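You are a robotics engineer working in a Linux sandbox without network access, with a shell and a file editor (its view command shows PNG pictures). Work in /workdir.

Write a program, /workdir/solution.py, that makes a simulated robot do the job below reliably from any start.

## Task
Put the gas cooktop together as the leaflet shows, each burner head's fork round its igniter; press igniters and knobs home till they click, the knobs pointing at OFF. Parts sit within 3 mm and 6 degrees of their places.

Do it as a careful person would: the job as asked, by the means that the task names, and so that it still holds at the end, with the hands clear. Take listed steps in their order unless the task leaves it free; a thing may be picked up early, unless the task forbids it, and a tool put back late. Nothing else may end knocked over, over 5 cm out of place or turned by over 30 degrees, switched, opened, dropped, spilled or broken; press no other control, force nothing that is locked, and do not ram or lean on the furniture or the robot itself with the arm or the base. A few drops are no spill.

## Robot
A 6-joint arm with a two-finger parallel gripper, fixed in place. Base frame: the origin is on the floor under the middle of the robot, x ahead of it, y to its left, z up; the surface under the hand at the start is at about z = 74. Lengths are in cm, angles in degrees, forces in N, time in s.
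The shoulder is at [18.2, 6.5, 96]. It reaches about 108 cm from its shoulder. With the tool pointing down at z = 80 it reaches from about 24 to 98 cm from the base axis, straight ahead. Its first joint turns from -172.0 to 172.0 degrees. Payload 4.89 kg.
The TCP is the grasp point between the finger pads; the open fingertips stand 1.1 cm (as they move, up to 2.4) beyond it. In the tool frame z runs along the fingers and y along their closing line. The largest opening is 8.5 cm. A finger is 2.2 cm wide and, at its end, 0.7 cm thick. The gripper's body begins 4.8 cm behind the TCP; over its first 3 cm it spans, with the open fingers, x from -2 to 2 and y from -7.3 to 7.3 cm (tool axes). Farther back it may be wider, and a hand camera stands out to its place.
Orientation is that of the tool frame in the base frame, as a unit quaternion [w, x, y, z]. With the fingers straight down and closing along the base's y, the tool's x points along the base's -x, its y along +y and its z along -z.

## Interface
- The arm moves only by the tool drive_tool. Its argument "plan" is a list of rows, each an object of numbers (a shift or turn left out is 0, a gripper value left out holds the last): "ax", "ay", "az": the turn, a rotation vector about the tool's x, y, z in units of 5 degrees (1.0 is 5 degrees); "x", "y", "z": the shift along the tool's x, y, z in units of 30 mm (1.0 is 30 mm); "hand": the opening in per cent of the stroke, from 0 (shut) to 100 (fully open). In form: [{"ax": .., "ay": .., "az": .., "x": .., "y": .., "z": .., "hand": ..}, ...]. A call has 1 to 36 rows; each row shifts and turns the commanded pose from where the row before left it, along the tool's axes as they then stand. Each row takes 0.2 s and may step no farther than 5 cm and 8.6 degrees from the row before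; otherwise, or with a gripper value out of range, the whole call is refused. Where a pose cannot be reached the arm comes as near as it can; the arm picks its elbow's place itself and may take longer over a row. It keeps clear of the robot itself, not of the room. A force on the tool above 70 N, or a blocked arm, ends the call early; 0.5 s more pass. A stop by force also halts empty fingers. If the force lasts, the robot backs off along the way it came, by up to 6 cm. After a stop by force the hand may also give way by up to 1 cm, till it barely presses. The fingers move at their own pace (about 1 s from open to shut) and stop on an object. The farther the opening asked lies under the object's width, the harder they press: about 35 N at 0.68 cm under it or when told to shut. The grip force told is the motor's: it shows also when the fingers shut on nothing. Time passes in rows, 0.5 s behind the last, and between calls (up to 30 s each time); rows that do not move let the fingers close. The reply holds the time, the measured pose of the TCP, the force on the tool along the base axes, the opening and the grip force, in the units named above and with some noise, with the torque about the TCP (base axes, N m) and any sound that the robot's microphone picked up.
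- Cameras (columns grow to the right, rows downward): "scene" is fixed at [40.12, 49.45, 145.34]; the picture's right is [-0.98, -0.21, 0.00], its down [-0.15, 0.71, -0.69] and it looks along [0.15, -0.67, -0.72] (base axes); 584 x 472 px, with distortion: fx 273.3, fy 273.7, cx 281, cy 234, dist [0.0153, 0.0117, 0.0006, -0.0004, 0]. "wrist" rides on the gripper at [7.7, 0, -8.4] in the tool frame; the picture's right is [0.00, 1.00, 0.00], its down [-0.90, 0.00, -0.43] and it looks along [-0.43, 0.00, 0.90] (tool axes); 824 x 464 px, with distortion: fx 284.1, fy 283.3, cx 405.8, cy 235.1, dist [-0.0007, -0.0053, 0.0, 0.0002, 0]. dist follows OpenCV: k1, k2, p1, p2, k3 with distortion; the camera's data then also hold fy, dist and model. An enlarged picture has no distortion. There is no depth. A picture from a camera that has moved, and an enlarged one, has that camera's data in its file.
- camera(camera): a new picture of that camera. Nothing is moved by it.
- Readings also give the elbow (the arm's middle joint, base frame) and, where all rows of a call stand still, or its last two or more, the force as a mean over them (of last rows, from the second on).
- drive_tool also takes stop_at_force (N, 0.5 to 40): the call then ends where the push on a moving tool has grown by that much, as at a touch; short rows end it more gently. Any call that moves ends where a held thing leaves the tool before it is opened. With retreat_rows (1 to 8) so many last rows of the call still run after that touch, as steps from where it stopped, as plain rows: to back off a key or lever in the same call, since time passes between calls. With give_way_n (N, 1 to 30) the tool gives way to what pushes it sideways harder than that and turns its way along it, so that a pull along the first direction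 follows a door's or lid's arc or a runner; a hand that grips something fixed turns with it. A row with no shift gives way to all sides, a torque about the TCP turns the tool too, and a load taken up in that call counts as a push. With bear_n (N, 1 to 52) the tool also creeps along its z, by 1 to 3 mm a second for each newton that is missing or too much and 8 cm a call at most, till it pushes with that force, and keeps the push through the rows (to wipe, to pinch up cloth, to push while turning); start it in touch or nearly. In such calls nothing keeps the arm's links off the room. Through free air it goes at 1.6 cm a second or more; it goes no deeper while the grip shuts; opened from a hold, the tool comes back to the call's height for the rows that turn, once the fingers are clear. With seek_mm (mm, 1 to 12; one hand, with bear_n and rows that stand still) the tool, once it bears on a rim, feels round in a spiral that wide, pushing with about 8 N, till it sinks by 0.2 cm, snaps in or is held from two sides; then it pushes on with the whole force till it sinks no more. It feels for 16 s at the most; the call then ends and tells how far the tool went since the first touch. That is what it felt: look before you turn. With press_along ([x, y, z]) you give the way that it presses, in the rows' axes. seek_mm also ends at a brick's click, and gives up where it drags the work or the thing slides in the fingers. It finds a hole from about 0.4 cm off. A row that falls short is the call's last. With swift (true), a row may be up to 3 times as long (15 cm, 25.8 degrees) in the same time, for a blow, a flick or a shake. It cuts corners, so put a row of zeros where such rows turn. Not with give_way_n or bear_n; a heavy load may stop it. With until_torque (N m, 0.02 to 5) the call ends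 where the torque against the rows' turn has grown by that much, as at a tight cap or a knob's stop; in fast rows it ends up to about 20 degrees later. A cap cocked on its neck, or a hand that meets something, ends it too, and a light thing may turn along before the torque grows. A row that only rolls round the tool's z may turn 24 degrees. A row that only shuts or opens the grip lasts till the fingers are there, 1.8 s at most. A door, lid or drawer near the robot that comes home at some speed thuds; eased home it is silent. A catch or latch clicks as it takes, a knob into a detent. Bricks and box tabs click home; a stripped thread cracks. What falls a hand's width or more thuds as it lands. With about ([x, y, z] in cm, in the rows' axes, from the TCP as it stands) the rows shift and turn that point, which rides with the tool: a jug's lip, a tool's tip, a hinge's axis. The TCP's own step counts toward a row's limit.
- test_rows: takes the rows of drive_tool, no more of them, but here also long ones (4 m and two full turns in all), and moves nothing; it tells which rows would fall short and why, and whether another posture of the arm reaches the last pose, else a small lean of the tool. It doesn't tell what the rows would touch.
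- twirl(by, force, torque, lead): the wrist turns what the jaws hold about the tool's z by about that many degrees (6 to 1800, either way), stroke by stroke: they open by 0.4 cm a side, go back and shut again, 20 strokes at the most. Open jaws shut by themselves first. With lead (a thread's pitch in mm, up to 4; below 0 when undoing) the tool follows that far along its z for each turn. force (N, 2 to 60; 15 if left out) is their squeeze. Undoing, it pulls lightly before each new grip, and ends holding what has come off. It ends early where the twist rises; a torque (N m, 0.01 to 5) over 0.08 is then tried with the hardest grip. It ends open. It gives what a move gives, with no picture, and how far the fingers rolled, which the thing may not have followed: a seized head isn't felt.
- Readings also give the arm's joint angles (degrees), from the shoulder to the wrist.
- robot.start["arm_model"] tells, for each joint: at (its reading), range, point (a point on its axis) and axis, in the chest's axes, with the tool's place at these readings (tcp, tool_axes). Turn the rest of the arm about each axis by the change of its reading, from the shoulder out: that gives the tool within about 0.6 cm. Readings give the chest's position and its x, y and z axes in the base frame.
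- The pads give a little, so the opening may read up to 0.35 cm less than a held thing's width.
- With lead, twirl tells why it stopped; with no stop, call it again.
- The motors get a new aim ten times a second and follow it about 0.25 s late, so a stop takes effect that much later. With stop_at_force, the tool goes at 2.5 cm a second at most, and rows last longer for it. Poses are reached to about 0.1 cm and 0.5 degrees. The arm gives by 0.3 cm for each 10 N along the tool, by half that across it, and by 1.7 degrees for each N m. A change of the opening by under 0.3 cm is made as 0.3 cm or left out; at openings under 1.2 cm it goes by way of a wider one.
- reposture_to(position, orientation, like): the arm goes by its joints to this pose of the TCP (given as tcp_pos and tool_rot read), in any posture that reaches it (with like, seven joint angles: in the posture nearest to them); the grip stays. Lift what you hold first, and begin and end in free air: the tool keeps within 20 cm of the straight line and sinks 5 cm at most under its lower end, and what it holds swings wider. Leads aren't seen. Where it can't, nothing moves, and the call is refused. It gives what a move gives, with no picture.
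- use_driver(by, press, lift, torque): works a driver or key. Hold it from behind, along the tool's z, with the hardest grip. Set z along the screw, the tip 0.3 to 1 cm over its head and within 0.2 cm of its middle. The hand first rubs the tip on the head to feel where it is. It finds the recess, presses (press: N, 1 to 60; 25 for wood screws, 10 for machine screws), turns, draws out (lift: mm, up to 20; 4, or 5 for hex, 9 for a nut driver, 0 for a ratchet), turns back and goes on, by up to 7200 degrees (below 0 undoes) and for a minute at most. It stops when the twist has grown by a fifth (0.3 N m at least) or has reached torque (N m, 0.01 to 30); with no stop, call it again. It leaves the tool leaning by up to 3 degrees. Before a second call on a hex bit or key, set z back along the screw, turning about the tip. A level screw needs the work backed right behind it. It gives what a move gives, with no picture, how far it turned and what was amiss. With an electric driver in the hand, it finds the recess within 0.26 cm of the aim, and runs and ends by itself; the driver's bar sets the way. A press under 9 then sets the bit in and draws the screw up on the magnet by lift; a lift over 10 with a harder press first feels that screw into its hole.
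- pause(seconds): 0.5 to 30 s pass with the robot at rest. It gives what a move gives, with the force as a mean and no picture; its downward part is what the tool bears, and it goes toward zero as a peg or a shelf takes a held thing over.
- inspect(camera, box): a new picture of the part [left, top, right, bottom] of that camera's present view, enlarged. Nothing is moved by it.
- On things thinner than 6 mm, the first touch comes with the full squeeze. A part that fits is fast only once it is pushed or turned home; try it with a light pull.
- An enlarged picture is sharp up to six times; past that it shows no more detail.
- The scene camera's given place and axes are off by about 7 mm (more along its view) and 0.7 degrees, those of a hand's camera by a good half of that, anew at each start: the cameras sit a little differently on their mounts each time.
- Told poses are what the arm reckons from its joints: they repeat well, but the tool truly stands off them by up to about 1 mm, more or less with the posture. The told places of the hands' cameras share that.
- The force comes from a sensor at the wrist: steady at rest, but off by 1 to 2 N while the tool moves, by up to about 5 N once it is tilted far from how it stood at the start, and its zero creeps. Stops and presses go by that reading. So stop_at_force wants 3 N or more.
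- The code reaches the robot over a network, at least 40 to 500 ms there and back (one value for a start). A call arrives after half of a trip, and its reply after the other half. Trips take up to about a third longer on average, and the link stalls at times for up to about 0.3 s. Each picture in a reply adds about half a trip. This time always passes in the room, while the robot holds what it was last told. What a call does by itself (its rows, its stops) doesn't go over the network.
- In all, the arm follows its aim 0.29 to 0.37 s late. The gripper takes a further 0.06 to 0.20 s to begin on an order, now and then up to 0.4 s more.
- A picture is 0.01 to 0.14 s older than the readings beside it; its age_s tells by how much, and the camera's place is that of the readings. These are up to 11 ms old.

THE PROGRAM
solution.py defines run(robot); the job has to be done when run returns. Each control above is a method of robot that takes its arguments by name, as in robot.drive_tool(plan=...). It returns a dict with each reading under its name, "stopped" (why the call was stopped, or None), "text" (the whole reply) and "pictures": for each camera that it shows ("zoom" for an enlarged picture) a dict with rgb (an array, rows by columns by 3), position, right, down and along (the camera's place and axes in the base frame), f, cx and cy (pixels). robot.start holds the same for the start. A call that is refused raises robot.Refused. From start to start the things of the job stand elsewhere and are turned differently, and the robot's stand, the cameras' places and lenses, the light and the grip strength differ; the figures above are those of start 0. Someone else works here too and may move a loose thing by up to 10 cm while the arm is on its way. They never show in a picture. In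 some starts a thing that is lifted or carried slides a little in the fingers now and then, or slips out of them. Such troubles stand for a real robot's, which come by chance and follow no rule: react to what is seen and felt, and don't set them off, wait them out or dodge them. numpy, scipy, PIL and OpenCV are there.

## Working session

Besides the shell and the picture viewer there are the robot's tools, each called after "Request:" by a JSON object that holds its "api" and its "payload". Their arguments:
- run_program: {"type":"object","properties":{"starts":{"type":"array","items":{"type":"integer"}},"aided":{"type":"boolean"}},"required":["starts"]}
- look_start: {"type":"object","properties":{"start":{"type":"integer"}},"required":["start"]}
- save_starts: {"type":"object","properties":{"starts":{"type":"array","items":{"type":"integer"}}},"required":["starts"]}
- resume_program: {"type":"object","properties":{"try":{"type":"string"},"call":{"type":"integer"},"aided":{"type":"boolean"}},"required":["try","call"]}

Start 0 reads:
t: 0.0
tcp_pos: [43.83, -42.06, 103.69]
tool_rot: [-0.001, 0.0, 1.0, 0.0]
force: [0.0, 0.0, 0.0]
torque: [0.0, 0.0, 0.0]
width: 8.53
finger_force: 0.1
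joint angles: [-61.7, 9.6, 0.0, 95.2, 104.8, 90.1, -61.7]
elbow: [10.01, -5.89, 137.89]
chest position: [-0.01, -0.01, 96.0]
chest axes: [[1.0, 0.0, 0.0], [0.0, 1.0, 0.0], [0.0, 0.0, 1.0]]
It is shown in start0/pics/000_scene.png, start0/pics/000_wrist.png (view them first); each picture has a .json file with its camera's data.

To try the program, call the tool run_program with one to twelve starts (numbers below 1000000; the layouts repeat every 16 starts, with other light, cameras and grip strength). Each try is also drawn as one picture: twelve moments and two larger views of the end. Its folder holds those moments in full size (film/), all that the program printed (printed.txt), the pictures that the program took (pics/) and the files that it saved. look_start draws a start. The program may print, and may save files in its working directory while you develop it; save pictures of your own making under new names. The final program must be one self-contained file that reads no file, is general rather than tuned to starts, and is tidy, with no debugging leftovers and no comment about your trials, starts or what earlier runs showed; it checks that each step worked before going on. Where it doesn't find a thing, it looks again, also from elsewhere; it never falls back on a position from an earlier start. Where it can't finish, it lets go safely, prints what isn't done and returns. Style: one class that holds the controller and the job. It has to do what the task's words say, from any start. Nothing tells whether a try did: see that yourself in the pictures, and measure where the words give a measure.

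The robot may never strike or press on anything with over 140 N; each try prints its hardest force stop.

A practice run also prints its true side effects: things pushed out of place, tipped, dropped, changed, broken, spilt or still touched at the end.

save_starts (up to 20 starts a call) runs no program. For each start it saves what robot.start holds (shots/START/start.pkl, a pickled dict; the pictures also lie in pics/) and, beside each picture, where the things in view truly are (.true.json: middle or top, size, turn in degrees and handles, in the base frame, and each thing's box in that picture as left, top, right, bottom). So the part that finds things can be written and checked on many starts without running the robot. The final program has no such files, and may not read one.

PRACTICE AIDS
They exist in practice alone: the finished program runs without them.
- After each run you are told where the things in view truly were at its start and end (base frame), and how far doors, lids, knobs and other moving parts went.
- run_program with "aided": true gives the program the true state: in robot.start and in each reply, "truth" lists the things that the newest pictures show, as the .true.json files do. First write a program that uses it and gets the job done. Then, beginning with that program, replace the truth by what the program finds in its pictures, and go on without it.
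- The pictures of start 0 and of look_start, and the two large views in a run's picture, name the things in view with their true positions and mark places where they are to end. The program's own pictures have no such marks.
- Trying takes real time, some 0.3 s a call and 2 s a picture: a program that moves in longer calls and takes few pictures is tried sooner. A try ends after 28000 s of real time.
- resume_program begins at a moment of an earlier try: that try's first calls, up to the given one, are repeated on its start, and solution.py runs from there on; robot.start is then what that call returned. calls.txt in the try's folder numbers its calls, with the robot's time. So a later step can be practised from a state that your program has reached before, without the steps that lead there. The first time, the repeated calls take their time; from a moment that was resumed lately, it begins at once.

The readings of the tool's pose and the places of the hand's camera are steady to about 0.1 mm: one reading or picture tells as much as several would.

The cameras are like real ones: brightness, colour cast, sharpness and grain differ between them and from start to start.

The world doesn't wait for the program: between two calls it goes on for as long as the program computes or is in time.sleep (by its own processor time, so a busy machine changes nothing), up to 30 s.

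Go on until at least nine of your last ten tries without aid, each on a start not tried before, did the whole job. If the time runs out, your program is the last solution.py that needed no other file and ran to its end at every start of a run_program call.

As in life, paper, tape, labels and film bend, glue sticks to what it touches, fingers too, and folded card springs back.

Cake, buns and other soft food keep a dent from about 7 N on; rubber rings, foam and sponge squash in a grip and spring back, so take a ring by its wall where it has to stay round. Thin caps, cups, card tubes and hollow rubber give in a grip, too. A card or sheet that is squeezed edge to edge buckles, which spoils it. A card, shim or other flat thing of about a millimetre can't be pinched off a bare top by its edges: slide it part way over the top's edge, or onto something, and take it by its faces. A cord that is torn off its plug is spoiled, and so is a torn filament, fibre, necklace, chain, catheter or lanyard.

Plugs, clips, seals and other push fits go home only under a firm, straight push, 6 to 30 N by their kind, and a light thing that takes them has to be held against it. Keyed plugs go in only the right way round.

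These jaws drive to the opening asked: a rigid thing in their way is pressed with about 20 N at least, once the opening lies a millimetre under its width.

```bash
cd /workdir && ls -laR . | head -50 && cat start0/pics/*.json && nproc && free -g && python3 -c "import sys,numpy,scipy,cv2,PIL;print(sys.version,numpy.__version__,scipy.__version__,cv2.__version__,PIL.__version__)"
```

```text
.:
total 16
drwxr-xr-x  4 agent agent 4096 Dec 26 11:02 .
drwxr-xr-x 22 root  root  4096 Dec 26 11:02 ..
drwxr-xr-x  2 agent agent 4096 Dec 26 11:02 pics
drwxr-xr-x  3 agent agent 4096 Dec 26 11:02 start0

./pics:
total 8
drwxr-xr-x 2 agent agent 4096 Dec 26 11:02 .
drwxr-xr-x 4 agent agent 4096 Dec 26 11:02 ..

./start0:
total 12
drwxr-xr-x 3 agent agent 4096 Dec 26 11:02 .
drwxr-xr-x 4 agent agent 4096 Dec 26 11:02 ..
drwxr-xr-x 2 agent agent 4096 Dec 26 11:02 pics

./start0/pics:
total 916
drwxr-xr-x 2 agent agent   4096 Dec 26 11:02 .
drwxr-xr-x 3 agent agent   4096 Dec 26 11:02 ..
-rw-r--r-- 1 agent agent    275 Jan  1  1970 000_scene.json
-rw-r--r-- 1 agent agent 427329 Jan  1  1970 000_scene.png
-rw-r--r-- 1 agent agent    271 Jan  1  1970 000_wrist.json
-rw-r--r-- 1 agent agent 488775 Jan  1  1970 000_wrist.png
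{"position": [40.12, 49.45, 145.34], "right": [-0.9773, -0.2119, 0.0], "down": [-0.1533, 0.7069, -0.6905], "along": [0.1463, -0.6748, -0.7233], "f": 273.3, "cx": 281.0, "cy": 234.0, "fy": 273.7, "dist": [0.0153, 0.0117, 0.0006, -0.0004, 0], "model": "radial", "age_s": 0.066}{"position": [36.05, -42.0, 112.14], "right": [0.0004, 1.0, -0.0006], "down": [0.9033, -0.0001, 0.4289], "along": [0.4289, -0.0007, -0.9033], "f": 284.1, "cx": 405.8, "cy": 235.1, "fy": 283.3, "dist": [-0.0007, -0.0053, 0.0, 0.0002, 0], "model": "radial", "age_s": 0.049}2
               total        used        free      shared  buff/cache   available
Mem:               3           0           3           0           0           3
Swap:              0           0           0
3.13.15 (main, Aug  5 2026, 12:25:43) [GCC 15.3.0] 2.3.5 1.16.1 4.12.0 12.3.0
```

View /workdir/start0/pics/000_scene.png

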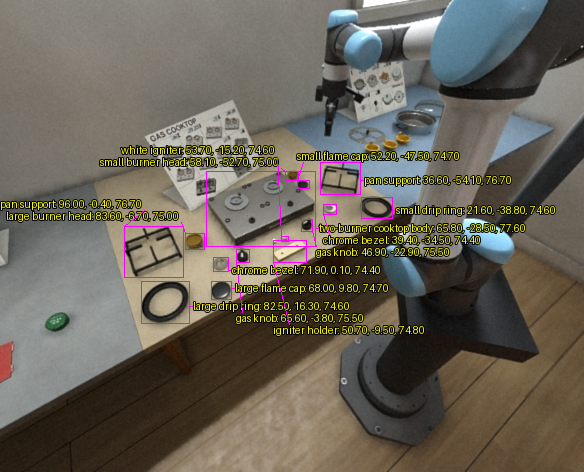

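View /workdir/start0/pics/000_wrist.png

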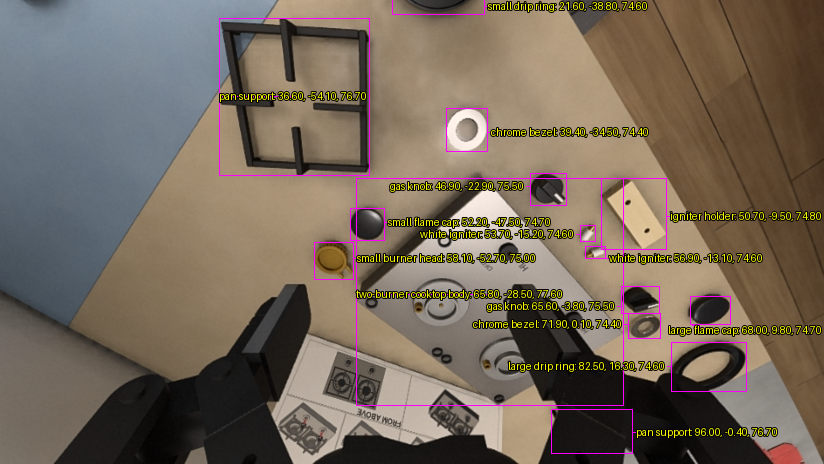

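Request:
{"api": "save_starts", "payload": {"starts": [0,1,2,3,4,5,6,7,8,9,10,11,12,13,14,15]}}

```text
shots/0: start.pkl, pics/000_scene.true.json, pics/000_wrist.true.json
shots/1: start.pkl, pics/000_scene.true.json, pics/000_wrist.true.json
shots/2: start.pkl, pics/000_scene.true.json, pics/000_wrist.true.json
shots/3: start.pkl, pics/000_scene.true.json, pics/000_wrist.true.json
shots/4: start.pkl, pics/000_scene.true.json, pics/000_wrist.true.json
shots/5: start.pkl, pics/000_scene.true.json, pics/000_wrist.true.json
shots/6: start.pkl, pics/000_scene.true.json, pics/000_wrist.true.json
shots/7: start.pkl, pics/000_scene.true.json, pics/000_wrist.true.json
shots/8: start.pkl, pics/000_scene.true.json, pics/000_wrist.true.json
shots/9: start.pkl, pics/000_scene.true.json, pics/000_wrist.true.json
shots/10: start.pkl, pics/000_scene.true.json, pics/000_wrist.true.json
shots/11: start.pkl, pics/000_scene.true.json, pics/000_wrist.true.json
shots/12: start.pkl, pics/000_scene.true.json, pics/000_wrist.true.json
shots/13: start.pkl, pics/000_scene.true.json, pics/000_wrist.true.json
shots/14: start.pkl, pics/000_scene.true.json, pics/000_wrist.true.json
shots/15: start.pkl, pics/000_scene.true.json, pics/000_wrist.true.json
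```

Request:
{"api": "look_start", "payload": {"start": 1}}

```text
t: 0.0
tcp_pos: [20.63, -50.18, 110.52]
tool_rot: [0.0, 0.0, 1.0, 0.001]
force: [0.0, 0.0, 0.0]
torque: [0.0, 0.0, 0.0]
width: 8.53
finger_force: 0.1
joint angles: [-88.6, 2.1, 0.0, 93.4, 95.4, 90.0, -88.6]
elbow: [6.7, -1.52, 138.52]
chest position: [-0.01, 0.01, 95.99]
chest axes: [[1.0, 0.0, 0.0], [0.0, 1.0, 0.0], [0.0, 0.0, 1.0]]
pictures: runs/002_start1/pics/000_scene.png, runs/002_start1/pics/000_wrist.png
```

```bash
cd /workdir && ls -R shots/0 && cat shots/0/pics/000_scene.true.json && echo && cat shots/0/pics/000_wrist.true.json && python3 -c "
import pickle
d=pickle.load(open('shots/0/start.pkl','rb'))
for k,v in d.items():
    if k!='pictures': print(k,':',v)
for k,v in d['pictures'].items():
    print(k,{a:(b if a!='rgb' else b.shape) for a,b in v.items()})
"
```

```text
shots/0:
pics
start.pkl

shots/0/pics:
000_scene.json
000_scene.png
000_scene.true.json
000_wrist.json
000_wrist.png
000_wrist.true.json
{"time_s": 0.0, "things": [{"name": "two-burner cooktop body", "centre": [65.8, -28.5, 77.6], "size": [34.2, 24.7, 7.3], "yaw": -135.0, "tilt": 0, "foot_top_z": [74.0, 81.3], "box": [206, 171, 315, 246]}, {"name": "large drip ring", "centre": [82.5, 16.3, 74.6], "size": [13.0, 13.0, 1.2], "yaw": -15.0, "tilt": 0, "foot_top_z": [74.0, 75.2], "box": [141, 281, 189, 323]}, {"name": "large burner head", "centre": [83.6, -6.7, 75.0], "size": [7.2, 5.8, 2.1], "yaw": 146.0, "tilt": 0, "foot_top_z": [74.0, 76.1], "box": [185, 233, 204, 249]}, {"name": "large flame cap", "centre": [68.0, 9.8, 74.7], "size": [5.8, 5.8, 1.4], "yaw": -135.0, "tilt": 0, "foot_top_z": [74.0, 75.4], "box": [211, 281, 231, 299]}, {"name": "pan support", "centre": [96.0, -0.4, 76.7], "size": [15.1, 15.1, 5.4], "yaw": 44.0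, "tilt": 0, "foot_top_z": [74.0, 79.4], "box": [124, 226, 183, 277]}, {"name": "chrome bezel", "centre": [71.9, 0.1, 74.4], "size": [5.0, 5.0, 0.8], "yaw": 148.0, "tilt": 0, "foot_top_z": [74.0, 74.8], "box": [213, 257, 228, 271]}, {"name": "small drip ring", "centre": [21.6, -38.8, 74.6], "size": [12.0, 12.0, 1.2], "yaw": 72.0, "tilt": 0, "foot_top_z": [74.0, 75.2], "box": [361, 197, 392, 218]}, {"name": "small burner head", "centre": [58.1, -52.7, 75.0], "size": [6.2, 4.8, 2.1], "yaw": 33.0, "tilt": 0, "foot_top_z": [74.0, 76.1], "box": [285, 171, 298, 180]}, {"name": "small flame cap", "centre": [52.2, -47.5, 74.7], "size": [4.8, 4.8, 1.4], "yaw": -17.0, "tilt": 0, "foot_top_z": [74.0, 75.4], "box": [297, 180, 309, 188]}, {"name": "pan support", "centre": [36.6, -54.1, 76.7], "size": [15.1, 15.1, 5.4], "yaw": 87.0, "tilt": 0, "foot_top_z": [74.0, 79.4], "box": [320, 162, 360, 194]}, {"name": "chrome bezel", "centre": [39.4, -34.5, 74.4], "size": [5.0, 5.0, 0.8], "yaw": 5.0, "tilt": 0, "foot_top_z": [74.0, 74.8], "box": [323, 204, 336, 214]}, {"name": "gas knob", "centre": [65.6, -3.8, 75.5], "size": [3.8, 3.8, 3.0], "yaw": 21.0, "tilt": 0, "foot_top_z": [74.0, 77.0], "box": [236, 249, 249, 262]}, {"name": "white igniter", "centre": [56.9, -13.1, 74.6], "size": [1.2, 1.2, 2.9], "yaw": -63.0, "tilt": 90, "foot_top_z": [74.0, 75.2]}, {"name": "gas knob", "centre": [46.9, -22.9, 75.5], "size": [3.8, 3.8, 3.0], "yaw": -40.0, "tilt": 0, "foot_top_z": [74.0, 77.0], "box": [301, 219, 312, 231]}, {"name": "white igniter", "centre": [53.7, -15.2, 74.6], "size": [1.2, 1.2, 2.9], "yaw": 155.0, "tilt": 90, "foot_top_z": [74.0, 75.2], "box": [281, 236, 288, 241]}, {"name": "igniter holder", "centre": [50.7, -9.5, 74.8], "size": [11.0, 3.6, 1.6], "yaw": -135.0, "tilt": 0, "foot_top_z":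 [74.0, 75.6], "box": [273, 240, 306, 262]}]}
{"time_s": 0.0, "things": [{"name": "two-burner cooktop body", "centre": [65.8, -28.5, 77.6], "size": [34.2, 24.7, 7.3], "yaw": -135.0, "tilt": 0, "foot_top_z": [74.0, 81.3], "box": [356, 178, 623, 405]}, {"name": "large drip ring", "centre": [82.5, 16.3, 74.6], "size": [13.0, 13.0, 1.2], "yaw": -15.0, "tilt": 0, "foot_top_z": [74.0, 75.2], "box": [671, 342, 746, 391]}, {"name": "large burner head", "centre": [83.6, -6.7, 75.0], "size": [7.2, 5.8, 2.1], "yaw": 146.0, "tilt": 0, "foot_top_z": [74.0, 76.1]}, {"name": "large flame cap", "centre": [68.0, 9.8, 74.7], "size": [5.8, 5.8, 1.4], "yaw": -135.0, "tilt": 0, "foot_top_z": [74.0, 75.4], "box": [690, 296, 730, 324]}, {"name": "pan support", "centre": [96.0, -0.4, 76.7], "size": [15.1, 15.1, 5.4], "yaw": 44.0, "tilt": 0, "foot_top_z": [74.0, 79.4], "box": [551, 409, 632, 453]}, {"name": "chrome bezel", "centre": [71.9, 0.1, 74.4], "size": [5.0, 5.0, 0.8], "yaw": 148.0, "tilt": 0, "foot_top_z": [74.0, 74.8], "box": [628, 313, 660, 338]}, {"name": "small drip ring", "centre": [21.6, -38.8, 74.6], "size": [12.0, 12.0, 1.2], "yaw": 72.0, "tilt": 0, "foot_top_z": [74.0, 75.2], "box": [392, -15, 484, 14]}, {"name": "small burner head", "centre": [58.1, -52.7, 75.0], "size": [6.2, 4.8, 2.1], "yaw": 33.0, "tilt": 0, "foot_top_z": [74.0, 76.1], "box": [314, 242, 353, 279]}, {"name": "small flame cap", "centre": [52.2, -47.5, 74.7], "size": [4.8, 4.8, 1.4], "yaw": -17.0, "tilt": 0, "foot_top_z": [74.0, 75.4], "box": [350, 208, 384, 240]}, {"name": "pan support", "centre": [36.6, -54.1, 76.7], "size": [15.1, 15.1, 5.4], "yaw": 87.0, "tilt": 0, "foot_top_z": [74.0, 79.4], "box": [219, 18, 369, 175]}, {"name": "chrome bezel", "centre": [39.4, -34.5, 74.4], "size": [5.0, 5.0, 0.8], "yaw":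 5.0, "tilt": 0, "foot_top_z": [74.0, 74.8], "box": [446, 108, 487, 151]}, {"name": "gas knob", "centre": [65.6, -3.8, 75.5], "size": [3.8, 3.8, 3.0], "yaw": 21.0, "tilt": 0, "foot_top_z": [74.0, 77.0], "box": [621, 286, 659, 313]}, {"name": "white igniter", "centre": [56.9, -13.1, 74.6], "size": [1.2, 1.2, 2.9], "yaw": -63.0, "tilt": 90, "foot_top_z": [74.0, 75.2], "box": [585, 246, 605, 258]}, {"name": "gas knob", "centre": [46.9, -22.9, 75.5], "size": [3.8, 3.8, 3.0], "yaw": -40.0, "tilt": 0, "foot_top_z": [74.0, 77.0], "box": [530, 173, 566, 205]}, {"name": "white igniter", "centre": [53.7, -15.2, 74.6], "size": [1.2, 1.2, 2.9], "yaw": 155.0, "tilt": 90, "foot_top_z": [74.0, 75.2], "box": [580, 225, 595, 241]}, {"name": "igniter holder", "centre": [50.7, -9.5, 74.8], "size": [11.0, 3.6, 1.6], "yaw": -135.0, "tilt": 0, "foot_top_z": [74.0, 75.6], "box": [601, 178, 666, 249]}]}stopped : None
text : t: 0.0
tcp_pos: [43.83, -42.06, 103.69]
tool_rot: [-0.001, 0.0, 1.0, 0.0]
force: [0.0, 0.0, 0.0]
torque: [0.0, 0.0, 0.0]
width: 8.53
finger_force: 0.1
joint angles: [-61.7, 9.6, 0.0, 95.2, 104.8, 90.1, -61.7]
elbow: [10.01, -5.89, 137.89]
chest position: [-0.01, -0.01, 96.0]
chest axes: [[1.0, 0.0, 0.0], [0.0, 1.0, 0.0], [0.0, 0.0, 1.0]]
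t : 0.0
tcp_pos : [43.83, -42.06, 103.69]
tool_rot : [-0.001, 0.0, 1.0, 0.0]
force : [0.0, 0.0, 0.0]
torque : [0.0, 0.0, 0.0]
width : 8.53
finger_force : 0.1
joint angles : [-61.7, 9.6, 0.0, 95.2, 104.8, 90.1, -61.7]
elbow : [10.01, -5.89, 137.89]
chest position : [-0.01, -0.01, 96.0]
chest axes : [[1.0, 0.0, 0.0], [0.0, 1.0, 0.0], [0.0, 0.0, 1.0]]
arm_model : {'at': [-61.69, 9.59, 0.0, 95.22, 104.8, 90.07, -61.68], 'range': [[-170.0, 170.0], [-95.0, 112.0], [0.0, 0.0], [2.0, 164.0], [-66.0, 273.0], [-170.0, 170.0], [-175.0, 175.0]], 'point': [[6.0, 0.0, 0.0], [18.15, 6.54, 0.0], [18.15, 6.54, 0.0], [9.97, -5.9, 41.91], [27.94, -39.27, 31.89], [39.13, -33.24, 31.89], [43.86, -42.05, 21.89]], 'axis': [[0.0, 0.0, 1.0], [0.8804, 0.4742, 0.0], [0.0, 0.0, 0.0], [0.8804, 0.4742, 0.0], [-0.8804, -0.4742, 0.0], [-0.4742, 0.8804, 0.0001], [-0.0011, -0.0005, -1.0]], 'slides': [False, False, False, False, False, False, False], 'tcp': [43.84, -42.06, 7.69], 'tool_axes': [[-1.0, 0.0003, 0.0011], [0.0003, 1.0, -0.0005], [-0.0011, -0.0005, -1.0]]}
scene {'position': array([ 40.12,  49.45, 145.34]), 'right': array([-0.9773, -0.2119,  0.    ]), 'down': array([-0.1533,  0.7069, -0.6905]), 'along': array([ 0.1463, -0.6748, -0.7233]), 'f': 273.3, 'cx': 281.0, 'cy': 234.0, 'fy': 273.7, 'dist': array([ 0.0153,  0.0117,  0.0006, -0.0004,  0.    ]), 'model': 'radial', 'age_s': 0.066, 'rgb': (472, 584, 3)}
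wrist {'position': array([ 36.05, -42.  , 112.14]), 'right': array([ 4.e-04,  1.e+00, -6.e-04]), 'down': array([ 9.033e-01, -1.000e-04,  4.289e-01]), 'along': array([ 4.289e-01, -7.000e-04, -9.033e-01]), 'f': 284.1, 'cx': 405.8, 'cy': 235.1, 'fy': 283.3, 'dist': array([-0.0007, -0.0053,  0.    ,  0.0002,  0.    ]), 'model': 'radial', 'age_s': 0.049, 'rgb': (464, 824, 3)}
```

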